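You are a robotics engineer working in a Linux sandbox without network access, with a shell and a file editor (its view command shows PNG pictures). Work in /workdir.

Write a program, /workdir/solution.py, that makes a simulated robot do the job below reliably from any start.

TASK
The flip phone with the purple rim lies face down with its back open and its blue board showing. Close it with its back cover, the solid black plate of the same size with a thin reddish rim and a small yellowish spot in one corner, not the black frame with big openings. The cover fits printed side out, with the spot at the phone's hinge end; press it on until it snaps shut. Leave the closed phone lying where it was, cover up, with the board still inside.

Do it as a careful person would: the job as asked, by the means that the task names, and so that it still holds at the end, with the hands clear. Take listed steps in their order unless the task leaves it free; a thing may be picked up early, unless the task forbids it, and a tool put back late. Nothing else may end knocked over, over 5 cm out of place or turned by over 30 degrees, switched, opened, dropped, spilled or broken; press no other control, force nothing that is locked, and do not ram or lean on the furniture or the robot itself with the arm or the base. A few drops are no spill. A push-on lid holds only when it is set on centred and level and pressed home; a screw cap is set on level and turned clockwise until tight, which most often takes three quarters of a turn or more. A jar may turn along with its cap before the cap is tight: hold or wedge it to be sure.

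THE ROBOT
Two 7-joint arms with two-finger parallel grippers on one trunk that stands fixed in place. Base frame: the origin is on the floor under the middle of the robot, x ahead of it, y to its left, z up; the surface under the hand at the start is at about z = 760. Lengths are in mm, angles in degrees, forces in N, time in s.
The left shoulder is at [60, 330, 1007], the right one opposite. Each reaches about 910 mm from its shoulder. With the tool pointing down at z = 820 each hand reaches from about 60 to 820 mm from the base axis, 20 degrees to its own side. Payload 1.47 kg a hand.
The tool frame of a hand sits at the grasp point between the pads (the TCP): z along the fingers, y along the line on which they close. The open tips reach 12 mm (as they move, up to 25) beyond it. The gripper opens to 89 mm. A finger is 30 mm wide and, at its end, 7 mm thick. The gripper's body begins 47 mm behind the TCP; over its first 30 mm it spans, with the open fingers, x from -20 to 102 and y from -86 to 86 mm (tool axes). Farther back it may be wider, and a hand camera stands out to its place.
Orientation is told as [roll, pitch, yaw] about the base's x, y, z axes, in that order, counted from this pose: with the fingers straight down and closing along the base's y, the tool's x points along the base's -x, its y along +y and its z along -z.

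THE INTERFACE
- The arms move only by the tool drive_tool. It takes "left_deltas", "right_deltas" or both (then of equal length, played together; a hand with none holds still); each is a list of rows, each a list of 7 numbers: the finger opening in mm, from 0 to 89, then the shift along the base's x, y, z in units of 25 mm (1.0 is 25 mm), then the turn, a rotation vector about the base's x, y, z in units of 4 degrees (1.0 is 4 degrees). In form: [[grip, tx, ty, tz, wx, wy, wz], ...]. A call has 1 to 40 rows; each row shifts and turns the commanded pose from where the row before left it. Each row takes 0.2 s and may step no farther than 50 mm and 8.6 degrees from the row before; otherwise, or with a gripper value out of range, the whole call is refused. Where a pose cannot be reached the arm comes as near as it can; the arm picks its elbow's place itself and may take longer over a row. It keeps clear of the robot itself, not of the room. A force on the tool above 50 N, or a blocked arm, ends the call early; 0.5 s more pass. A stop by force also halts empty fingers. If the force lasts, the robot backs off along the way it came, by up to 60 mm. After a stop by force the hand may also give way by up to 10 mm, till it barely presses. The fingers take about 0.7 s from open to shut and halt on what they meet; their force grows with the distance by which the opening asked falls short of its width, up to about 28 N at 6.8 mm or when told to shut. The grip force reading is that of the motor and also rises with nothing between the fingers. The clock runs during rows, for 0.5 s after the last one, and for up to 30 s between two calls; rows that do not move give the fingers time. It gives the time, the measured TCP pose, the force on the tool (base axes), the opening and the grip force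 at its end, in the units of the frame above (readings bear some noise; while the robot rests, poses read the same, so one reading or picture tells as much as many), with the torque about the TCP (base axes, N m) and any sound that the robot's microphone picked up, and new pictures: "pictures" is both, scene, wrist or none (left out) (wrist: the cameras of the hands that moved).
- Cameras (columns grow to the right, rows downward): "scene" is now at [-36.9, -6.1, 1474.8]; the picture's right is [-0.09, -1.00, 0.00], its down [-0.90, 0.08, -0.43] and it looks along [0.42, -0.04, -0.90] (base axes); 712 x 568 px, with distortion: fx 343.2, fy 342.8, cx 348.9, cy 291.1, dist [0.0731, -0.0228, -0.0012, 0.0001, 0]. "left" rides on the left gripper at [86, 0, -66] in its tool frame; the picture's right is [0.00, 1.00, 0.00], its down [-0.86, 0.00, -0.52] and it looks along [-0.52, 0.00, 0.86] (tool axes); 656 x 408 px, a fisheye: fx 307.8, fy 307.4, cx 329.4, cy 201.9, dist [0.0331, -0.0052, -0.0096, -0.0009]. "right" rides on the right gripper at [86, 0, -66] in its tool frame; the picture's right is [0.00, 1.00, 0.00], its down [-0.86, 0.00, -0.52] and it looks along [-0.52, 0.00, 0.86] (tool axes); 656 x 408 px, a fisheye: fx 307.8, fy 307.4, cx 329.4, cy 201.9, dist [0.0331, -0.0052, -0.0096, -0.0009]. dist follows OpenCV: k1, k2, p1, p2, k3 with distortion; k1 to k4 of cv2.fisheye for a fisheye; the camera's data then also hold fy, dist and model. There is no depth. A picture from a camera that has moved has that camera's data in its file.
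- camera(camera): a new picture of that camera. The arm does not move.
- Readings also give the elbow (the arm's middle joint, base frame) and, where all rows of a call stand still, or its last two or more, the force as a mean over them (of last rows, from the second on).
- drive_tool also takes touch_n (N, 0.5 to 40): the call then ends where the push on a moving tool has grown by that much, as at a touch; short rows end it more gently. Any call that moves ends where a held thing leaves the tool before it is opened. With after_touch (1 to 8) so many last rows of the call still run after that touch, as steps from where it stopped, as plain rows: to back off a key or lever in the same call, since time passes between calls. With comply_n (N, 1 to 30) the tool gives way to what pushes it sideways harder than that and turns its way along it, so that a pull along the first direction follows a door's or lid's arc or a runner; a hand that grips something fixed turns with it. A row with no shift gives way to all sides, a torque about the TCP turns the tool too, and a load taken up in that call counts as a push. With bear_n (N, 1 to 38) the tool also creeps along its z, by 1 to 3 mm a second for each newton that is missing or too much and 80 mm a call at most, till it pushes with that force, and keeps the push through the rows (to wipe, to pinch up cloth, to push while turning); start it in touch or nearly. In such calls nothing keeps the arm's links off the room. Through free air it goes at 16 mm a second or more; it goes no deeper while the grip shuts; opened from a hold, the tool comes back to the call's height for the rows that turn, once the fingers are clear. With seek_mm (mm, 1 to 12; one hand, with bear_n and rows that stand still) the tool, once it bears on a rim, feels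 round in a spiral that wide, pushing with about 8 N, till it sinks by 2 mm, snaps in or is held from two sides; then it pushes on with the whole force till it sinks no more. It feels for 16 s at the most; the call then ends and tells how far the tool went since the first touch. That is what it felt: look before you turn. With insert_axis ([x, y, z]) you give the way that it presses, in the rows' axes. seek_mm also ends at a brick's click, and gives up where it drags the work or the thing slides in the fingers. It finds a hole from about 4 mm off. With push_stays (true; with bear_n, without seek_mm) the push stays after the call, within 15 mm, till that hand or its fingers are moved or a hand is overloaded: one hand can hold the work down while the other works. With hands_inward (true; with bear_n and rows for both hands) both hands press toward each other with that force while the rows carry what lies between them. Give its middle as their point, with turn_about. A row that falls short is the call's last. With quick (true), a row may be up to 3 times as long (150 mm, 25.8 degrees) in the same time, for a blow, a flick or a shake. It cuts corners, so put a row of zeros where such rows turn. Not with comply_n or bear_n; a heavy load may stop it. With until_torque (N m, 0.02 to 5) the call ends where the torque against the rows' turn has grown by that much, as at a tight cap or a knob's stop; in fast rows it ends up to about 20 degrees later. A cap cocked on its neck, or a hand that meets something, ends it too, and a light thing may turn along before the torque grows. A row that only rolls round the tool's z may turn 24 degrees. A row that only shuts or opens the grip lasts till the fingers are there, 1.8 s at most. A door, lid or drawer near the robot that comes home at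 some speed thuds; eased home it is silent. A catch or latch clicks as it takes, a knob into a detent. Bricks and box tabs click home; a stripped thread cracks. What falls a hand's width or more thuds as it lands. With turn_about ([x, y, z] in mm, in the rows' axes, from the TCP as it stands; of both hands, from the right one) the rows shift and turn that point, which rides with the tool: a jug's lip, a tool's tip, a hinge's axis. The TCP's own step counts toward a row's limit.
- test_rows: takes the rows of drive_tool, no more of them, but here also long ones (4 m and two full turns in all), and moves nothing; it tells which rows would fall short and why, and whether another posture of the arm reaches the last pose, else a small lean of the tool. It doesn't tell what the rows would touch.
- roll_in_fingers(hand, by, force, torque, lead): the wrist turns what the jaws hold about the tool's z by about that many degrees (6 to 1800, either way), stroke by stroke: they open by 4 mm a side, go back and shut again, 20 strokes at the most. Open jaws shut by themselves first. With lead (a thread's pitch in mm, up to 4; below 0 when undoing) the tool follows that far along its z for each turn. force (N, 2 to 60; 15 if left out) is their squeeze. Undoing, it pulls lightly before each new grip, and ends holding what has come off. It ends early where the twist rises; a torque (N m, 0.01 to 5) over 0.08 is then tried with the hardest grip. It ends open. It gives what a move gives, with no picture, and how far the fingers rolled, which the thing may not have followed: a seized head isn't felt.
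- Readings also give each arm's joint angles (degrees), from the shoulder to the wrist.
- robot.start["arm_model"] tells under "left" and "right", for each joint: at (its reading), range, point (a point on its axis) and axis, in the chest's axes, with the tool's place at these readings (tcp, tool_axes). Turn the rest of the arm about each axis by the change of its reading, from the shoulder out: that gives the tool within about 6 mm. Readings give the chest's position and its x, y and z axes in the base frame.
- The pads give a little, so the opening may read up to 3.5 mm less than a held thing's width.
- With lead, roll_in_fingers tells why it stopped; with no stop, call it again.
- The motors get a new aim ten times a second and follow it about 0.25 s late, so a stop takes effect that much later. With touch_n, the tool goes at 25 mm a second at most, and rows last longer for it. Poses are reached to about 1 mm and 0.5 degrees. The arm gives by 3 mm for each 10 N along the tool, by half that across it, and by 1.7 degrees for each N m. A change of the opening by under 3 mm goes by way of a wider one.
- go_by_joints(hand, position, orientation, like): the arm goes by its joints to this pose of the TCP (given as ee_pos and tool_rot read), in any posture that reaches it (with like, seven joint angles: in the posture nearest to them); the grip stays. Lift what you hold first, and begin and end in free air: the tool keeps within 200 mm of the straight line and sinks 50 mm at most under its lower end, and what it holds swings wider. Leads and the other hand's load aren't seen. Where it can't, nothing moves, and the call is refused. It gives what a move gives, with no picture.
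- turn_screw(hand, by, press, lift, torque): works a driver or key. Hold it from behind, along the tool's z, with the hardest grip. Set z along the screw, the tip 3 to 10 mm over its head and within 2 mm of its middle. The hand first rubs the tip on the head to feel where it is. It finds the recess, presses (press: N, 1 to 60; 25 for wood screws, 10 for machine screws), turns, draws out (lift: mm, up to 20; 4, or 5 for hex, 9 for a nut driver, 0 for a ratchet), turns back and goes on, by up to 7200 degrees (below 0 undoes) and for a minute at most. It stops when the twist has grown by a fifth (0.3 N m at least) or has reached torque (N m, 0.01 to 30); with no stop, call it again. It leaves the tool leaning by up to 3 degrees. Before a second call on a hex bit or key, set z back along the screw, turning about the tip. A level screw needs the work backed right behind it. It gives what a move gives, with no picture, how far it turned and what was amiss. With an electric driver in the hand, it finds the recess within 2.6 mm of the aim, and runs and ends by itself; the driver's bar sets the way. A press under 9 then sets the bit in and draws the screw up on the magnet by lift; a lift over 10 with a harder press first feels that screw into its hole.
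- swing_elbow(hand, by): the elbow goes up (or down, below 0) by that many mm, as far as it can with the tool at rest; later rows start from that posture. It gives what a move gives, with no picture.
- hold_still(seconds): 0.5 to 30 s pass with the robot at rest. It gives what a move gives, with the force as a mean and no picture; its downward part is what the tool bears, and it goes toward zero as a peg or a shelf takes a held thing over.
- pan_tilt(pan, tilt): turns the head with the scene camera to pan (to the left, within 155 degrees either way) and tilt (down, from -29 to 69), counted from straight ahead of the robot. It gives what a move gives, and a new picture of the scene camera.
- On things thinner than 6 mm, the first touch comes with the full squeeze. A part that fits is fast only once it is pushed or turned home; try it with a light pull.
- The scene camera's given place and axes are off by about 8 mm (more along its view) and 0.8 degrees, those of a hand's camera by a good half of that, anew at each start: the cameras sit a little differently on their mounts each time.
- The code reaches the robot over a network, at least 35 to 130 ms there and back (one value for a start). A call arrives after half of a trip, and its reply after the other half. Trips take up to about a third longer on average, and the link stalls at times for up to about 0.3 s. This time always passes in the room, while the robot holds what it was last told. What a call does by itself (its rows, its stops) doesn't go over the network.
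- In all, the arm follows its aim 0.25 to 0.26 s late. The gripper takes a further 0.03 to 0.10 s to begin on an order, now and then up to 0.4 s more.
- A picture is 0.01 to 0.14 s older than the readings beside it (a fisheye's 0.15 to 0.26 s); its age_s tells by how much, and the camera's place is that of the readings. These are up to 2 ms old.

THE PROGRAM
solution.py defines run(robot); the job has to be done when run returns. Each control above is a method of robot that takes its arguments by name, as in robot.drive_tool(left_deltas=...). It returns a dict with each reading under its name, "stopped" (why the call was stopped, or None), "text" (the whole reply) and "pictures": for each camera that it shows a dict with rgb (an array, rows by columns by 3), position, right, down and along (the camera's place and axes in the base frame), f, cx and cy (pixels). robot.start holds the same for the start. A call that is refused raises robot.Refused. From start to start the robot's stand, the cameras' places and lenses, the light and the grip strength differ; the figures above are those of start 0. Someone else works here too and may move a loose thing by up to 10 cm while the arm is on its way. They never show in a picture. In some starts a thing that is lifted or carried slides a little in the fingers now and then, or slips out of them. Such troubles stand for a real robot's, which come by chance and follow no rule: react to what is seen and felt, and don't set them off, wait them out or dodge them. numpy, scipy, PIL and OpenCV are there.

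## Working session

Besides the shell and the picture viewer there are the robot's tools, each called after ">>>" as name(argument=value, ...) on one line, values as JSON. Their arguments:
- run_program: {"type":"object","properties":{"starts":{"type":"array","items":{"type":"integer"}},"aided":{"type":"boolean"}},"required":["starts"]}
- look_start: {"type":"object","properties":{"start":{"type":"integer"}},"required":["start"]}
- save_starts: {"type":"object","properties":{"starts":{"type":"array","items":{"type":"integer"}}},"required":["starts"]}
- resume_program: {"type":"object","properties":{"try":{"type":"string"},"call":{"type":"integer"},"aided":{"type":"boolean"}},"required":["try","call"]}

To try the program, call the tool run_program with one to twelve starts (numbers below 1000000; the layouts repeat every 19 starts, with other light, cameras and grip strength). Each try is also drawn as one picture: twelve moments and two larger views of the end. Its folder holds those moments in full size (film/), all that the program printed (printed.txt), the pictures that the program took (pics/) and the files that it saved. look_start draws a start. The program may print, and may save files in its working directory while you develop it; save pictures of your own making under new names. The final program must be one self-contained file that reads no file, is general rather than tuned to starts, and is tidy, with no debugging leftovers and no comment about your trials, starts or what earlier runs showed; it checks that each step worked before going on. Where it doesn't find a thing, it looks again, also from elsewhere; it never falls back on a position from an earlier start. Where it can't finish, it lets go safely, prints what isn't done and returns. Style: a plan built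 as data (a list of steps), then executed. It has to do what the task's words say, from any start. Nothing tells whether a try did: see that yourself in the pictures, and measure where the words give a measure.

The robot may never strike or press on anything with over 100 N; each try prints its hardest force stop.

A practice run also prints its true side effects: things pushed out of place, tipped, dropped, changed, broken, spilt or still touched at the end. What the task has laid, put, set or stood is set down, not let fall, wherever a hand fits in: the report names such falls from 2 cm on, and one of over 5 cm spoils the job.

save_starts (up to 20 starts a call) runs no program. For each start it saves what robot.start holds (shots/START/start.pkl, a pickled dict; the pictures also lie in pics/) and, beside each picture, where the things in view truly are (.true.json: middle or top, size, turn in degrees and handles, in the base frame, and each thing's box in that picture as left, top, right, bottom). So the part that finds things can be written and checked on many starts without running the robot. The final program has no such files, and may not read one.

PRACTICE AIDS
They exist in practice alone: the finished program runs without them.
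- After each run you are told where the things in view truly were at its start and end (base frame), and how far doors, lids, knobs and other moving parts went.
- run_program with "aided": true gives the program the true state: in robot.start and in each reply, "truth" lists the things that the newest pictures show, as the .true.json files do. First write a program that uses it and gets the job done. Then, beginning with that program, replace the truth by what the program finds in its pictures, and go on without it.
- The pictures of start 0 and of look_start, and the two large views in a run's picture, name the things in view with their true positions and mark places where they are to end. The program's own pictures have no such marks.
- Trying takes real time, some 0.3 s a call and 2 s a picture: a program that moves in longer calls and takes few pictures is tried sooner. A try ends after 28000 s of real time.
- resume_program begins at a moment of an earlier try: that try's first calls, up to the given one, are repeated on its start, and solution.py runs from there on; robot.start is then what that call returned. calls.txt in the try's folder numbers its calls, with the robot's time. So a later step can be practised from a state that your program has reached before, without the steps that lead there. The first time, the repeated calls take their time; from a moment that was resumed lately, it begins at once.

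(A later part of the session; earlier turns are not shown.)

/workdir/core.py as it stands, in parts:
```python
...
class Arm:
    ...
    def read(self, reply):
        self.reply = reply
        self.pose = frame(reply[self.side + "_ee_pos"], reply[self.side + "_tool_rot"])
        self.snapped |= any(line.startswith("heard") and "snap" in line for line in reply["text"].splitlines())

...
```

```bash
cd /workdir && wc core.py && sed -n 1,330p core.py
```

```text
  744  4172 33685 core.py
"""Close the flip phone with its back cover.

The right hand finds both things with its camera, pinches the cover by its long
edges, carries it low to the phone, lines it up and presses until it snaps.
Lengths are in mm, angles in degrees and forces in N; poses are 4x4 matrices.
"""
from collections import namedtuple

import cv2
import numpy as np
from scipy.ndimage import gaussian_filter1d
from scipy.optimize import least_squares
from scipy.spatial.transform import Rotation

# The pose of the cover or the phone is the middle of its top face, with x
# pointing away from the hinge end and z out of the face.
HALF_LENGTH, HALF_WIDTH = 53.0, 26.0
THICKNESS = 1.5
PHONE_HEIGHT = 19.0
RIM_LINE = {"cover": (1.0, 0.0), "phone": (0.05, 0.8)}    # the visible line: inside, below the outline
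SPOT = np.array((44.0, 15.0))                             # in the corner at -x, +y
TABLE_GUESS = 760.0

# How firmly a fit keeps its guess: in height, roll and pitch; for the mount, in all six ways.
FLAT, HELD, FREE = (50.0, 50.0, 50.0), (0.05, 0.3, 0.05), (0.01, 0.01, 0.01)
MOUNT_STIFFNESS = np.array((0.1, 0.1, 0.05, 1.5, 1.5, 3.0))

# Upright fingers ride over so thin a plate, so the hand leans and leads with a corner.
LEAN = 25.0
FINGER_CORNER = (15.0, 0.0, -21.6)           # in the hand's frame, at the AROUND opening
PINCH_AT = -3.0                              # from the cover's middle, so that both its ends stay in view
OPEN, AROUND, PINCH, SHUT = 89.0, 58.0, 46.0, 0.0
CARRY_GAP, HOVER_GAP = 10.0, 5.0             # of the cover above its seat
RUN_IN, PEEK = 115.0, 60.0                   # of the cover short of its seat, lengthwise
PHONE_WEIGHT = 0.8

ELBOW_UP = [45.0, -25.0, 0.0, 125.0, 0.0, 55.0, 45.0]
SEARCH_HEIGHT = 320.0
SEARCH_PLACES = [(380, 0), (380, -160), (380, 150), (510, 0), (510, -160), (510, 150), (290, 0)]
ROUNDS = 15


class Setback(Exception):
    """A step did not work; the plan may be tried again."""


# ------------------------------------------------------------------ geometry

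def frame(position=(0, 0, 0), rpy=(0, 0, 0)):
    pose = np.eye(4)
    pose[:3, :3] = Rotation.from_euler("xyz", rpy, degrees=True).as_matrix()
    pose[:3, 3] = position
    return pose


def inverse(pose):
    return np.linalg.inv(pose)


def apply(pose, points):
    return np.asarray(points, float) @ pose[:3, :3].T + pose[:3, 3]


def raised(pose, by):
    return frame((0, 0, by)) @ pose


def heading(pose):
    return np.degrees(np.arctan2(pose[1, 0], pose[0, 0]))


def tilt(pose):
    return np.degrees(np.arccos(np.clip(pose[2, 2], -1, 1)))


def levelled(pose, z):
    return frame((*pose[:2, 3], z), (0, 0, heading(pose)))


def difference(a, b):
    """The shift and the rotation vector, in base axes, that lead from a to b."""
    return b[:3, 3] - a[:3, 3], Rotation.from_matrix(b[:3, :3] @ a[:3, :3].T).as_rotvec(degrees=True)


def facing_as(pose, other):
    return pose if pose[:3, 0] @ other[:3, 0] > 0 else pose @ HALF_TURN


def patch(x0, x1, y0, y1):
    """Points 1 mm apart on a rectangle of the plane z = 0."""
    x, y = np.meshgrid(np.arange(x0, x1 + 0.5), np.arange(y0, y1 + 0.5), indexing="ij")
    return np.stack([x, y, np.zeros_like(x)], -1)


def outline():
    """Points on the straight parts of the outline, and their outward normals."""
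    along, across = np.linspace(-46, 46, 24), np.linspace(-19, 19, 12)
    points, normals = [], []
    for sign in (1, -1):
        points += [(x, sign * HALF_WIDTH, 0) for x in along] + [(sign * HALF_LENGTH, y, 0) for y in across]
        normals += [(0, sign, 0)] * len(along) + [(sign, 0, 0)] * len(across)
    return np.array(points, float), np.array(normals, float)


def on_plane(pose, camera, rays, z=0.0):
    """Where a camera's rays reach height z in a pose's frame."""
    local = inverse(pose) @ camera
    rays = rays @ local[:3, :3].T
    return local[:3, 3] + rays * (z - local[2, 3]) / rays[:, 2:]


HALF_TURN = frame(rpy=(0, 0, 180))
LEFT_PARK = frame((330, 380, 1100), (0, 0, 40))
TILTS = [frame(rpy=(roll, pitch, 0)) for roll, pitch in ((0, 0), (0, 14), (0, -14), (22, 0), (-22, 0))]


# -------------------------------------------------------------------- vision

Edges = namedtuple("Edges", "rays points normals sought")


def camera_pose(picture):
    pose = frame(picture["position"])
    axes = np.column_stack([picture[name] for name in ("right", "down", "along")])
    pose[:3, :3] = Rotation.from_matrix(axes).as_matrix()
    return pose


class View:
    """A fisheye picture as three channels, all relative to the table's colour:
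    red (zero on the table and on any grey), yellow (table 1, grey 0, blue
    below 0) and light (table 1)."""

    def __init__(self, picture, mount):
        self.picture = picture
        self.camera = camera_pose(picture) @ mount
        rgb = picture["rgb"].astype(np.float32)
        rows, columns = rgb.shape[:2]
        table = np.median(rgb[:2 * rows // 3, columns // 5:-columns // 5].reshape(-1, 3), 0)
        rgb /= table.mean()
        tint = table / table.mean() - 1
        rose = np.cross(tint, np.ones(3))
        light = rgb.mean(2)
        red = rgb @ (rose / np.linalg.norm(rose))
        yellow = rgb @ (tint / (tint @ tint)) / (light + 0.08)
        self.channels = np.dstack([red, yellow, light]).astype(np.float32)

    def sample(self, pose, points):
        """The three channels at points given in a pose's frame; NaN out of view."""
        x, y, z = np.moveaxis(apply(inverse(self.camera) @ pose, points), -1, 0)
        radius = np.hypot(x, y) + 1e-9
        angle = np.arctan2(radius, z)
        bent = angle * (1 + sum(k * angle ** (2 * i + 2) for i, k in enumerate(self.picture["dist"])))
        u = np.where(angle < 1.05, self.picture["f"] * bent * x / radius + self.picture["cx"], -9)
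        v = self.picture["fy"] * bent * y / radius + self.picture["cy"]
        u, v = (a.reshape(len(a), -1).astype(np.float32) for a in (u, v))
        values = cv2.remap(self.channels, u, v, cv2.INTER_LINEAR, borderValue=(np.nan,) * 3)
        return np.moveaxis(values.reshape(points.shape), -1, 0)


def best_match(view, kind, z):
    """Score and pose of the best rimmed rectangle at height z: the cover has a
    plain grey face, the phone a busy one with blue in it."""
    span = 2 * int(min(165, 0.6 * (view.camera[2, 3] - z)))
    plane = frame((*view.camera[:2, 3], z))
    red, yellow, light = np.nan_to_num(view.sample(plane, patch(-span, span, -span, span)))
    ridge = cv2.GaussianBlur(red, (0, 0), 0.8) - cv2.GaussianBlur(red, (0, 0), 4)
    rim = cv2.dilate(np.clip(ridge / 0.025 - 0.3, 0, 1), np.ones((5, 5)))
    colour = np.abs(yellow) < 0.5 if kind == "cover" else yellow < -0.2
    shade = np.log(light + 0.08)
    detail = np.abs(cv2.GaussianBlur(shade, (0, 0), 0.8) - cv2.GaussianBlur(shade, (0, 0), 2.5)) > 0.08
    layers = np.dstack([rim, colour, detail]).astype(np.float32)[::2, ::2]
    middle, a, b = span / 2, int(HALF_LENGTH / 2), int(HALF_WIDTH / 2)
    best = (0.0, None)
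    for angle in range(0, 180, 3):
        turn = cv2.getRotationMatrix2D((middle, middle), angle, 1)
        turned = cv2.warpAffine(layers, turn, layers.shape[:2], flags=cv2.INTER_LINEAR | cv2.WARP_INVERSE_MAP)
        sides, ends = (cv2.blur(turned[..., 0], size) for size in ((1, 2 * a - 3), (2 * b - 3, 1)))
        rim = (np.roll(sides, b, 1) + np.roll(sides, -b, 1) + np.roll(ends, a, 0) + np.roll(ends, -a, 0)) / 4
        _, colour, detail = cv2.split(cv2.blur(turned, (2 * b - 5, 2 * a - 5)))
        if kind == "cover":
            face = colour * np.clip((0.38 - detail) / 0.1, 0, 1)
        else:
            face = np.minimum(colour / 0.08, 1) * np.clip((detail - 0.25) / 0.1, 0, 1)
        score = rim ** 2 * face
        row, column = np.unravel_index(np.argmax(cv2.blur(score, (3, 3))), score.shape)
        if score[row, column] > best[0]:
            shift = (2 * (row - middle), 2 * (column - middle), 0)
            best = (score[row, column], plane @ frame(rpy=(0, 0, angle)) @ frame(shift))
    return best


def detect(view, kind, heights):
    """Rough pose of the cover or the phone, either end first, or None."""
    score, pose = max((best_match(view, kind, z) for z in heights), key=lambda match: match[0])
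    return pose if score > 0.5 else None


def find_edges(view, kind, pose, reach, screen=None):
    """Rays to the rim, sought within reach of where the pose puts it. The
    cover's rim is the innermost red line, the phone's a step from purple to
    table. What lies behind a cover at the pose `screen` is left out."""
    points, normals = outline()
    inside, below = RIM_LINE[kind]
    points -= inside * normals + (0, 0, below)
    step = 0.2
    blur = max(0.7, 1.3 * np.linalg.norm(view.camera[:3, 3] - pose[:3, 3]) / view.picture["f"]) / step
    margin = int(2.5 * blur)
    count = int(reach / step) + margin
    offsets = np.arange(-count, count + 1) * step
    across = points[:, None] + offsets[:, None] * normals[:, None]
    along = np.linspace(-1.6, 1.6, 5)[:, None] * np.cross(normals, (0, 0, 1))[:, None]
    profile = view.sample(pose, across[:, :, None] + along[:, None])[0].mean(2)
    order = 2 if kind == "cover" else 1
    response = -gaussian_filter1d(np.nan_to_num(profile), blur, axis=1, order=order, mode="nearest") * blur ** order
    before, top, after = (response[:, margin + i:i - margin] for i in (-1, 0, 1))
    peaks = (top > 0.008) & (top > before) & (top > after) & np.isfinite(profile[:, 2 * margin:])
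    strongest = (top * peaks).max(1, keepdims=True)
    peak = np.argmax(peaks & (top >= strongest * (0.3 if kind == "cover" else 1)), 1)
    before, top, after, found = (a[np.arange(len(peak)), peak] for a in (before, top, after, peaks))
    shift = offsets[peak + margin] + step * (after - before) / np.where(found, 2 * (2 * top - before - after), 1)
    to_camera = inverse(view.camera) @ pose
    sought = np.isfinite(profile[:, count + margin])
    if screen is not None:
        hit = np.abs(on_plane(screen, view.camera, apply(to_camera, points)))
        sought &= (hit[:, 0] > HALF_LENGTH + 4) | (hit[:, 1] > HALF_WIDTH + 8)
        found &= sought
    rays = apply(to_camera, points + shift[:, None] * normals)
    return Edges(rays[found], points[found], normals[found], normals[sought])


def misfit(edges, pose, camera):
    return np.sum((on_plane(pose, camera, edges.rays, edges.points[:, 2:]) - edges.points) * edges.normals, 1)


def softened(errors, scale):
    """Errors with those beyond the scale counting for little."""
    return np.sign(errors) * scale * np.sqrt(np.log1p((errors / scale) ** 2))


def fit_rim(view, kind, guess, stiffness, screen):
    """Support (0 to 1) and pose of the rim near a guess. The stiffness says
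    how firmly the guess's height, roll and pitch are held."""
    def moved(p):
        return guess @ frame(p[:3], p[3:])

    change = np.zeros(6)
    for reach, at_least in ((6.0, 1.0), (4.0, 0.2), (3.0, 0.03), (2.0, 0.0), (1.5, 0.0), (1.5, 0.0)):
        edges = find_edges(view, kind, moved(change), reach, screen)
        prior = np.r_[0.01, 0.01, np.maximum(stiffness, (at_least / 10, at_least, at_least)), 0.01]

        def errors(p):
            return np.r_[softened(misfit(edges, moved(p), view.camera), reach / 6), prior * p]

        change = least_squares(errors, change).x
    fits = 1 / (1 + (misfit(edges, moved(change), view.camera) / 0.8) ** 4)
    sides, counts = np.unique(edges.sought, axis=0, return_counts=True)
    shares = [min(1.0, fits @ (edges.normals @ side > 0.5) / count) for side, count in zip(sides, counts) if count >= 4]
    return (np.mean(shares) if len(shares) >= 3 and min(shares) > 0.3 else 0.0), moved(change)


def refine(view, kind, guesses, stiffness, screen=None):
    """The exact pose that fits the rim best, or None if no guess is near it."""
    support, pose = max((fit_rim(view, kind, guess, stiffness, screen) for guess in guesses), key=lambda fit: fit[0])
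    return pose if support > 0.7 else None


def hinge_end_back(view, phone):
    """Turn the phone's pose so that the red end of its inside is at -x."""
    back, front = (np.nanmean(view.sample(pose, patch(-49, -38, -20, 20))[0]) for pose in (phone, phone @ HALF_TURN))
    return phone if back > front else phone @ HALF_TURN


def spot_contrast(view, pose):
    """How much a small disc at a pose's origin differs from the ring round it."""
    disc = patch(-6, 6, -6, 6)
    radius = np.linalg.norm(disc, axis=-1)
    _, yellow, light = view.sample(pose, disc)
    inner, ring = ([np.median(channel[where]) for channel in (yellow, np.log(light + 0.08))]
                   for where in (radius <= 2, (radius >= 4.5) & (radius <= 6)))
    return np.nan_to_num(np.linalg.norm(np.subtract(inner, ring)))


def spot_corner(sightings):
    """The signs (x, y) of the cover's corner that holds the spot, or None if unclear."""
    contrast = {corner: np.mean([spot_contrast(view, cover @ frame((*SPOT * corner, 0))) for view, cover in sightings])
                for corner in ((1, 1), (1, -1), (-1, 1), (-1, -1))}
    second, first = sorted(contrast, key=contrast.get)[-2:]
    return first if contrast[first] > max(0.25, 2 * contrast[second]) else None


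def shows_round(view, cover):
    """Whether any of the phone's purple rim sticks out from under the cover."""
    points, normals = outline()
    red, yellow, _ = view.sample(cover, points[:, None] + np.arange(1.5, 11)[:, None] * normals[:, None])
    return np.sum(np.any((red > 0.07) & (yellow < 0.5), 1)) >= 4


def fit_mount(sightings):
    """The camera's offset on the hand, and the cover's pose, from several
    (view, pose) sightings of the cover lying flat; None if they disagree."""
    guess = levelled(sightings[0][1], sightings[0][1][2, 3])
    edges = [(view.camera, find_edges(view, "cover", pose, 1.5)) for view, pose in sightings]

    def unpack(p):
        return frame(p[:3], p[3:6]), guess @ frame(p[6:9], (0, 0, p[9]))

    def errors(p):
        mount, cover = unpack(p)
        return np.concatenate([misfit(e, cover, camera @ mount) for camera, e in edges])

    def with_prior(p):
        return np.r_[softened(errors(p), 0.5), MOUNT_STIFFNESS * p[:6]]

    p = least_squares(with_prior, np.zeros(10)).x
    agree = np.percentile(np.abs(errors(p)), 85) < 0.5 and np.linalg.norm(p[:3]) < 35 and np.linalg.norm(p[3:6]) < 2.5
    return unpack(p) if agree else None


# ----------------------------------------------------------------------- arm

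def hand_angles(pose):
    """Roll, pitch and yaw, the yaw cut where the wrist's range ends."""
    angles = Rotation.from_matrix(pose[:3, :3]).as_euler("xyz", degrees=True)
    angles[2] = (angles[2] + 315) % 360 - 315
    return angles


class Arm:
    """One arm. At zero angles its hand's frame has the fingers along -z and the camera at -x."""
```

```bash
cd /workdir && sed -n 330,900p core.py
```

```text
    """One arm. At zero angles its hand's frame has the fingers along -z and the camera at -x."""

    def __init__(self, robot, side):
        self.robot, self.side = robot, side
        self.grip = OPEN
        self.snapped = False
        self.read(robot.start)
        self.camera_in_hand = inverse(self.pose) @ camera_pose(robot.start["pictures"][side])

    def read(self, reply):
        self.reply = reply
        self.pose = frame(reply[self.side + "_ee_pos"], reply[self.side + "_tool_rot"])
        self.snapped |= any(line.startswith("heard") and "snap" in line for line in reply["text"].splitlines())

    @property
    def holding(self):
        width, force = (self.reply[self.side + name] for name in ("_width", "_finger_force"))
        return self.grip == PINCH and -2.5 < width - 2 * HALF_WIDTH < 3 and force > 3

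    def drive(self, steps, **options):
        """Run (shift, turn) steps; tell whether the call was stopped."""
        was_holding = self.holding
        rows = [[self.grip, *map(float, np.r_[shift / 25, turn / 4])] for shift, turn in steps]
        self.read(self.robot.drive_tool(**{self.side + "_deltas": rows}, **options))
        if was_holding and not self.holding:
            raise Setback("the cover slipped out of the fingers")
        return bool(self.reply["stopped"])

    def wait(self, rows, **options):
        self.drive([(np.zeros(3), np.zeros(3))] * rows, **options)

    def set_grip(self, opening):
        self.grip = opening
        self.wait(3)

    def photo(self):
        self.wait(1, pictures="wrist")
        return self.reply["pictures"][self.side]

    def weight(self):
        self.read(self.robot.hold_still(seconds=8))
        return -self.reply[self.side + "_mean force"][2]

    def is_at(self, goal):
        shift, turn = difference(self.pose, goal)
        return np.linalg.norm(shift) < 4 and np.linalg.norm(turn) < 2.5

    def move(self, goal, speed=150.0):
        """Go to a pose in a straight line, easing in and out."""
        for _ in range(2):
            start, end = (np.r_[pose[:3, 3], hand_angles(pose)] for pose in (self.pose, goal))
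            count = int(max(np.linalg.norm((end - start)[:3]) / (0.2 * speed), np.linalg.norm((end - start)[3:]) / 5)) + 1
            way = [start + (end - start) * (1 - np.cos(np.pi * i / count)) / 2 for i in range(count + 1)]
            poses = [frame(p[:3], p[3:]) for p in way + [end, end]]
            steps = [difference(a, b) for a, b in zip(poses, poses[1:])]
            for first in range(0, len(steps), 40):
                if self.drive(steps[first:first + 40]):
                    raise Setback("the arm was stopped: " + self.reply["stopped"])
            if self.is_at(goal):
                return
        raise Setback("the hand did not get to its goal")

    def rise_to(self, z, speed=150.0):
        if z > self.pose[2, 3]:
            self.move(raised(self.pose, z - self.pose[2, 3]), speed)

    def swing(self, goal):
        """Go to a pose in free air by the joints, into the elbow-up posture."""
        rpy = Rotation.from_matrix(goal[:3, :3]).as_euler("xyz", degrees=True)
        self.read(self.robot.go_by_joints(hand=self.side, position=goal[:3, 3].tolist(),
                                          orientation=rpy.tolist(), like=ELBOW_UP))
        if not self.is_at(goal):
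            self.move(goal)

    def creep(self, shift, stride, **options):
        """Shift in short rows; tell whether the call was stopped, as by a touch."""
        count = min(40, int(np.linalg.norm(shift) / stride) + 1)
        return self.drive([(np.asarray(shift, float) / count, np.zeros(3))] * count, **options)

    def feel(self, shift):
        """Shift until something is touched, slowly towards the end; tell whether it was."""
        shift = np.asarray(shift, float)
        last = shift * min(1.0, 8.0 / np.linalg.norm(shift))
        if np.any(shift != last) and self.creep(shift - last, 2.0, touch_n=2.5):
            return True
        return self.creep(last, 0.7, touch_n=2.0)

    def push_until_snap(self, limit):
        """Push down a little harder each time, up to a force; then ease off."""
        for pushes in range(1, 13):
            self.creep((0, 0, -1.5), 0.5)
            self.wait(2)
            if self.reply[self.side + "_mean force"][2] > (5 if self.snapped else limit):
                break
        self.creep((0, 0, 1.5 * (pushes - 1)), 1.0)


# ----------------------------------------------------------------------- job

class Job:
    def __init__(self, robot):
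        self.left, self.arm = Arm(robot, "left"), Arm(robot, "right")
        self.calibrated = self.oriented = False
        self.mount = np.eye(4)       # the camera's true place against its given one
        self.table = TABLE_GUESS
        self.phone = self.cover = None
        self.in_hand = None          # the cover's pose in the hand's frame
        self.rest = None             # where the cover last lay clear of the phone
        self.tip_error = 0.0         # how much higher the fingers meet a surface than expected
        self.pinch_height = 0.7      # of the fingers against the underside of a cover that lies on the phone
        self.tare = None             # the empty hand's reading before such a pinch
        self.in_place = False        # the cover lies squarely on the phone
        self.thumbed = False         # it has been pressed there with the fingertips

    # poses

    @property
    def seat(self):
        return raised(self.phone, THICKNESS)

    @property
    def carrying(self):
        return self.arm.holding and not self.arm.snapped

    @property
    def to_be_picked(self):
        return not self.arm.snapped and (self.thumbed or not self.in_place)

    def over_phone(self, pose, lengthwise=2 * HALF_LENGTH + 10):
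        offset = np.abs(apply(inverse(self.phone), pose[:3, 3]))
        return offset[0] < lengthwise and offset[1] < 2 * HALF_WIDTH + 10

    def lies_on(self, height):
        return abs(self.cover[2, 3] - THICKNESS - height) < 4 and tilt(self.cover) < 4

    def viewpoint(self, camera, yaw, lean=LEAN):
        """The hand's pose that puts its camera at a point."""
        return frame(camera, (0, lean, yaw)) @ frame(-self.arm.camera_in_hand[:3, 3])

    def fingertips_at(self, pose):
        """The hand's pose that puts the fingers' leading corners on a pose's origin."""
        return pose @ frame((0, 0, self.tip_error), (0, LEAN, 180)) @ frame(np.negative(FINGER_CORNER))

    def bring_cover(self, pose, speed=100.0):
        self.arm.move(pose @ inverse(self.in_hand), speed)

    # looks

    def look(self, hand=None):
        if hand is not None:
            self.arm.move(hand)
        return View(self.arm.photo(), self.mount)

    def look_down_on(self, pose):
        """From here the phone's walls and hinge are hidden under its top face."""
        camera = apply(levelled(pose, pose[2, 3]), (42, 0, 150))
        return self.look(self.viewpoint(camera, heading(pose) + 180))

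    def heights(self, kind):
        """Where to look for a thing's top face; the cover may have come to lie on the phone."""
        if not self.calibrated:
            return self.table + (THICKNESS if kind == "cover" else PHONE_HEIGHT) + np.arange(-20, 21, 10)
        return self.table + np.array((THICKNESS, 11, 21) if kind == "cover" else (PHONE_HEIGHT,))

    def sight_cover(self, view):
        """The cover's exact pose, with the end nearest to its earlier direction first."""
        rough = detect(view, "cover", self.heights("cover"))
        cover = None if rough is None else refine(view, "cover", [rough @ tilted for tilted in TILTS], FREE)
        if cover is None:
            raise Setback("the cover is not where it was seen")
        return facing_as(cover, self.cover)

    def orient_cover(self, sightings):
        """Turn the cover's pose so that its spot, if it can be made out, is at the hinge end."""
        corner = spot_corner(sightings)
        if corner in ((1, 1), (-1, -1)):
            raise Setback("the cover lies printed side down")
        if corner == (1, -1):
            self.cover = self.cover @ HALF_TURN
        self.oriented |= corner is not None

    def track_cover(self, view):
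        """Find the held cover, which may have slid or tipped between the fingers."""
        expected = self.arm.pose @ self.in_hand
        cover = refine(view, "cover", [expected], HELD)
        if cover is None:
            slides = [frame((x, 0, 0), (0, pitch, 0)) for x in (-10, 0, 10) for pitch in (-12, 0, 12)]
            cover = refine(view, "cover", [expected @ slide for slide in slides], HELD)
        if cover is None or abs(cover[:3, 1] @ self.arm.pose[:3, 1]) < np.cos(np.radians(6)):
            raise Setback("the cover does not sit right in the fingers")
        self.cover, self.in_hand = cover, inverse(self.arm.pose) @ cover

    # steps

    def get_ready(self):
        self.left.rise_to(LEFT_PARK[2, 3] - 5)
        self.arm.rise_to(self.table + 260)
        if not self.left.is_at(LEFT_PARK):
            self.left.move(LEFT_PARK)
        self.arm.swing(self.viewpoint((*SEARCH_PLACES[0], self.table + SEARCH_HEIGHT), 180))

    def search(self):
        phone = cover = None
        for place in SEARCH_PLACES:
            view = self.look(self.viewpoint((*place, self.table + SEARCH_HEIGHT), 180))
            if cover is None:
                cover = detect(view, "cover", self.heights("cover"))
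            if phone is None:
                phone = detect(view, "phone", self.heights("phone"))
                phone = None if phone is None else hinge_end_back(view, phone)
            if cover is None:
                continue
            if not (self.calibrated and self.over_phone(cover)):
                if phone is None:
                    continue
                self.phone = phone
            elif phone is not None and np.linalg.norm((phone - self.phone)[:2, 3]) > 15:
                self.phone = facing_as(phone, self.phone)
            self.cover = facing_as(cover, self.phone if self.cover is None else self.cover)
            return
        raise Setback("the %s is nowhere to be seen" % ("cover" if cover is None else "phone"))

    def calibrate(self):
        sightings = []
        for yaw, lean, distance in ((180, 42, 200), (130, 12, 160), (230, 12, 160)):
            axis = apply(frame(rpy=(0, lean, yaw)), self.arm.camera_in_hand[:3, 2])
            view = self.look(self.viewpoint(self.cover[:3, 3] - distance * axis, yaw, lean))
            sightings.append((view, self.sight_cover(view)))
        result = fit_mount(sightings)
        if result is None:
            raise Setback("the views of the cover do not agree")
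        self.mount, self.cover = result
        self.table = self.cover[2, 3] - THICKNESS
        self.phone = levelled(self.phone, self.table + PHONE_HEIGHT)
        self.calibrated = True
        self.orient_cover(sightings)

    def measure_phone(self):
        view = self.look_down_on(self.phone)
        rough = detect(view, "phone", self.heights("phone"))
        phone = None if rough is None else refine(view, "phone", [rough], FLAT)
        if phone is None or np.linalg.norm((phone - self.phone)[:2, 3]) > 25:
            raise Setback("the phone is not where it was seen")
        self.phone = hinge_end_back(view, phone)

    def measure_cover(self):
        view = self.look_down_on(self.cover)
        self.cover = self.sight_cover(view)
        if self.lies_on(self.table):
            self.orient_cover([(view, self.cover)])
            if not self.oriented:
                raise Setback("the cover's spot cannot be made out")
            if self.rest is None or not self.over_phone(self.cover):
                self.rest = levelled(self.cover, self.table + THICKNESS)
        shift, turn = difference(self.cover, self.seat)
        near = self.arm.snapped or (np.linalg.norm(shift) < 8 and abs(turn[2]) < 10)
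        self.in_place = near and self.lies_on(self.phone[2, 3]) and not shows_round(view, self.cover)

    def reach_for_cover(self):
        """Bring the open fingers down on both sides of the cover, level with its underside."""
        self.arm.set_grip(AROUND)
        underside = frame((PINCH_AT, 0, -THICKNESS))
        view = self.look(self.fingertips_at(self.cover @ underside @ frame((0, 0, 26))))
        cover = refine(view, "cover", [self.cover], FREE)
        if cover is None:
            raise Setback("the cover is not where it was seen")
        self.cover = cover
        for height in (self.table, self.phone[2, 3]):
            if self.lies_on(height):
                self.cover = levelled(cover, height + THICKNESS)
        on_table = self.lies_on(self.table)
        on_phone = not on_table and self.over_phone(self.cover @ underside, HALF_LENGTH + 10)
        self.tare = self.arm.weight() if on_phone else None
        goal, normal = self.fingertips_at(self.cover @ underside), self.cover[:3, 2]
        self.arm.move(frame(22 * normal) @ goal)
        aim = -4.0 if on_table else self.pinch_height if on_phone else -0.5
        for _ in range(8):
            touched = self.arm.feel(goal[:3, 3] + aim * normal - self.arm.pose[:3, 3])
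            above = normal @ (self.arm.pose - goal)[:3, 3]
            if touched or on_table or abs(above - aim) < 0.45:
                break
        if above > 3.5 or (on_table and not touched):
            raise Setback("the fingers did not get down beside the cover")
        if on_table:
            self.tip_error += above

    def pinch(self):
        self.in_place = self.thumbed = False
        self.arm.set_grip(PINCH)
        if not self.arm.holding:
            self.pinch_height = max(-0.5, self.pinch_height - 0.5)
            raise Setback("the fingers missed the cover")
        self.in_hand = inverse(self.arm.pose) @ self.cover

    def lift(self):
        self.arm.move(raised(self.arm.pose, 5), 20)
        if self.tare is not None and self.arm.weight() - self.tare > PHONE_WEIGHT / 2:
            self.arm.feel((0, 0, -8))
            self.arm.set_grip(AROUND)
            self.pinch_height = min(1.7, self.pinch_height + 0.5)
            raise Setback("the phone came along with the cover")
        hang = (self.arm.pose - self.arm.pose @ self.in_hand)[2, 3]
        self.arm.rise_to(self.seat[2, 3] + CARRY_GAP + hang, 40)
        self.track_cover(self.look())

    def carry(self):
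        """Come in lengthwise: a cover that slips then lands with its long edges free."""
        line = raised(self.seat, CARRY_GAP)
        side = apply(inverse(line), self.cover[:3, 3])[1]
        way = [(-RUN_IN, np.clip(side, -85, 85)), (-RUN_IN, 0)] if abs(side) > 10 else []
        for x, y in way + [(-PEEK, 0)]:
            self.bring_cover(line @ frame((x, y, 0)))
        view = self.look()
        self.track_cover(view)
        phone = refine(view, "phone", [self.phone], FLAT, screen=self.cover)
        if phone is None:
            raise Setback("the phone is not where it was seen")
        shift, turn = difference(self.phone, phone)
        if np.linalg.norm(shift) > 1.3 or abs(turn[2]) > 0.6:
            self.phone = phone

    def line_up(self):
        goal = raised(self.seat, HOVER_GAP)
        self.bring_cover(raised(self.seat, CARRY_GAP), 60)
        for allowed in (0.5, 0.6, 0.7, 0.9, 1.2):
            self.bring_cover(goal, 20)
            view = self.look()
            self.track_cover(view)
            shift, turn = difference(self.cover, goal)
            if np.linalg.norm(shift[:2]) < allowed and abs(turn[2]) < allowed / 2 and tilt(self.cover) < 2 * allowed:
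                break
        else:
            raise Setback("the cover would not line up with the phone")
        if shows_round(view, self.cover):
            raise Setback("the phone is no longer under the cover")

    def press(self):
        if not self.arm.feel((0, 0, self.seat[2, 3] - self.cover[2, 3] - 3)):
            raise Setback("the cover met no phone")
        self.arm.push_until_snap(12)

    def thumb(self):
        self.thumbed = True
        self.arm.set_grip(SHUT)
        self.arm.move(raised(self.fingertips_at(self.cover), 22))
        if not self.arm.feel((0, 0, -22)):
            raise Setback("the fingertips met no cover")
        self.arm.push_until_snap(20)

    def inspect(self):
        self.measure_cover()
        if not self.in_place:
            raise Setback("the cover does not sit squarely on the phone")
        if not self.arm.snapped:
            raise Setback("the cover did not snap shut")

    def withdraw(self):
        self.arm.rise_to(self.table + 180)

    # letting go

    def let_go(self):
        if self.arm.grip == PINCH:
            self.arm.set_grip(AROUND + 4)
        self.arm.move(raised(self.arm.pose, 35), 60)
        self.arm.set_grip(OPEN)

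    def put_down(self):
        """Lay a held cover back on the table."""
        if self.carrying:
            z = self.seat[2, 3] + CARRY_GAP
            self.bring_cover(levelled(self.arm.pose @ self.in_hand, z), 40)
            self.bring_cover(levelled(self.rest, z))
            self.arm.feel((0, 0, self.rest[2, 3] - z - 4))
            self.cover = self.rest


# Each step: what it is, how it is done, and whether it is still needed.
PLAN = [
    ("get the hands ready", Job.get_ready, lambda job: True),
    ("find the phone and its cover", Job.search, lambda job: True),
    ("calibrate the hand's camera", Job.calibrate, lambda job: not job.calibrated),
    ("measure the phone", Job.measure_phone, lambda job: not job.over_phone(job.cover)),
    ("measure the cover", Job.measure_cover, lambda job: True),
    ("reach for the cover", Job.reach_for_cover, lambda job: job.to_be_picked),
    ("pinch the cover", Job.pinch, lambda job: job.to_be_picked),
    ("lift the cover", Job.lift, lambda job: job.carrying),
    ("carry the cover to the phone", Job.carry, lambda job: job.carrying),
    ("line the cover up", Job.line_up, lambda job: job.carrying),
    ("press the cover on", Job.press, lambda job: job.carrying),
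    ("press it home with the fingertips", Job.thumb, lambda job: job.in_place and not job.arm.snapped),
    ("let go", Job.let_go, lambda job: job.arm.grip != OPEN),
    ("check that the phone is shut", Job.inspect, lambda job: True),
]


def attempt(robot, name, action, job):
    try:
        action(job)
        return True
    except (Setback, ValueError, robot.Refused) as reason:
        print("Could not %s: %s." % (name, reason))
        return False


def run(robot):
    job = Job(robot)
    for _ in range(ROUNDS):
        done = all(attempt(robot, name, action, job) for name, action, needed in PLAN if needed(job))
        if done:
            break
        attempt(robot, "put the cover down", Job.put_down, job)
        attempt(robot, "let go", Job.let_go, job)
    attempt(robot, "move the hand clear", Job.withdraw, job)
    print("The phone is shut." if done else "Not done: the cover is not confirmed shut on the phone.")
```

```bash
cd /workdir && python - <<'E'
s=open('core.py').read()
s=s.replace('''        """The cover's exact pose, with the end nearest to its earlier direction first."""''','''        """The cover's exact pose, facing the way it was last known to."""''')
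s=s.replace('''            count = int(max(np.linalg.norm((end - start)[:3]) / (0.2 * speed), np.linalg.norm((end - start)[3:]) / 5)) + 1
''','''            distance, angle = np.linalg.norm((end - start).reshape(2, 3), axis=1)
            count = int(max(distance / (0.2 * speed), angle / 5)) + 1
''')
open('core.py','w').write(s)
E
awk 'length>120{print FILENAME": "FNR": "length}' core.py; cp core.py core_v3.py; cat hook.py; cat lg.sh; cat core.py hook.py > solution.py; python -c "import ast;ast.parse(open('solution.py').read())"
```

```text
# ======== practice hook ========
import pickle, builtins, time as _time
_LOG=open('log.txt','w');_D=[];_T={}
np.set_printoptions(precision=2,suppress=True,linewidth=200)
def log(*a): _LOG.write(' '.join(map(str,a))+'\n');_LOG.flush()
def ps(p): return None if p is None else '(%.1f %.1f %.1f h%.2f t%.1f)'%(*p[:3,3],heading(p),tilt(p))
def print(*a):
    log('PRINT',*a)
    if not QUIET or 'Could' not in a[0]: builtins.print(*a)
QUIET=False
_read=Arm.read
def _r(self,reply):
    _read(self,reply)
    for t in reply.get('truth') or []: _T[t['name']]=t
    ex=[l[:140] for l in reply['text'].split('\n') if l.startswith('heard') or 'out of reach' in l or 'short' in l]
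    if reply['stopped'] or ex: log('      !',ps(self.pose),(reply['stopped'] or '')[:110],ex,reply.get(self.side+'_contact_force'))
Arm.read=_r
_look=Job.look
def _l(self,hand=None):
    v=_look(self,hand)
    _D.append(dict(tag=_STEP[0],pic=v.picture,mount=self.mount,hand=self.arm.pose,truth={k:_T.get(k) for k in('phone back cover','flip phone')},cover=self.cover,phone=self.phone,table=self.table))
    return v
Job.look=_l
_bm=best_match;_det=detect
def detect(view,kind,heights):
    ms=[_bm(view,kind,z) for z in heights];log('      det',kind,['%.2f'%m[0] for m in ms])
    globals()['best_match']=lambda v,k,z:ms[list(heights).index(z)]
    return _det(view,kind,heights)
_att=attempt;_STEP=['']
def attempt(robot,name,action,job):
    _STEP[0]=action.__name__
    ok=_att(robot,name,action,job);r=job.arm.reply
    tr=' '.join('%s %s %s %s'%(k[-5:],_T[k]['centre'],_T[k]['yaw'],_T[k]['tilt']) for k in('phone back cover','flip phone') if k in _T)
    log(action.__name__,ok,'t',r['time'],'cov',ps(job.cover),'ph',ps(job.phone),'hand',job.arm.pose[:3,3],'w',r['right_width'],r['right_finger_force'],'tip %.1f'%job.tip_error,'inpl',job.in_place,'J',np.round(r['right_joint angles']).astype(int),'|',tr)
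    if action.__name__=='get_ready': log('   left',np.round(job.left.reply['left_joint angles']).astype(int))
    if action.__name__=='calibrate': log('   mount',job.mount[:3,3],Rotation.from_matrix(job.mount[:3,:3]).as_rotvec(degrees=True),'table %.2f'%job.table)
    return ok
_push=Arm.push_until_snap
def _p(self,limit):
    log('      push from',ps(self.pose));_push(self,limit);log('      push to',ps(self.pose),self.reply['right_mean force'],self.snapped)
Arm.push_until_snap=_p
_w=Arm.weight
def _wt(self):
    w=_w(self);log('      weight %.2f'%w);return w
Arm.weight=_wt
_run=run
def run(robot):
    try:
        if 'prelude' in globals(): prelude(robot)
        _run(robot)
    finally: pickle.dump(_D,open('data.pkl','wb'))
#!/bin/bash
# short log of a run
grep -E "DROP|PRINT|weight|^pinch|thumb|heard|===|^inspect|^press True|force on the tool (went|rose|was)|blocked" $1/log.txt | grep -v "on purpose" | sed -E 's/ph \([^)]*\)//; s/hand \[[^]]*\]//; s/stopped in row.*now l/touch/; s/ t [0-9.]+ / /; s/\.0\b//g; s/inpl False//; s/ +/ /g' | cut -c1-${2:-170}
```

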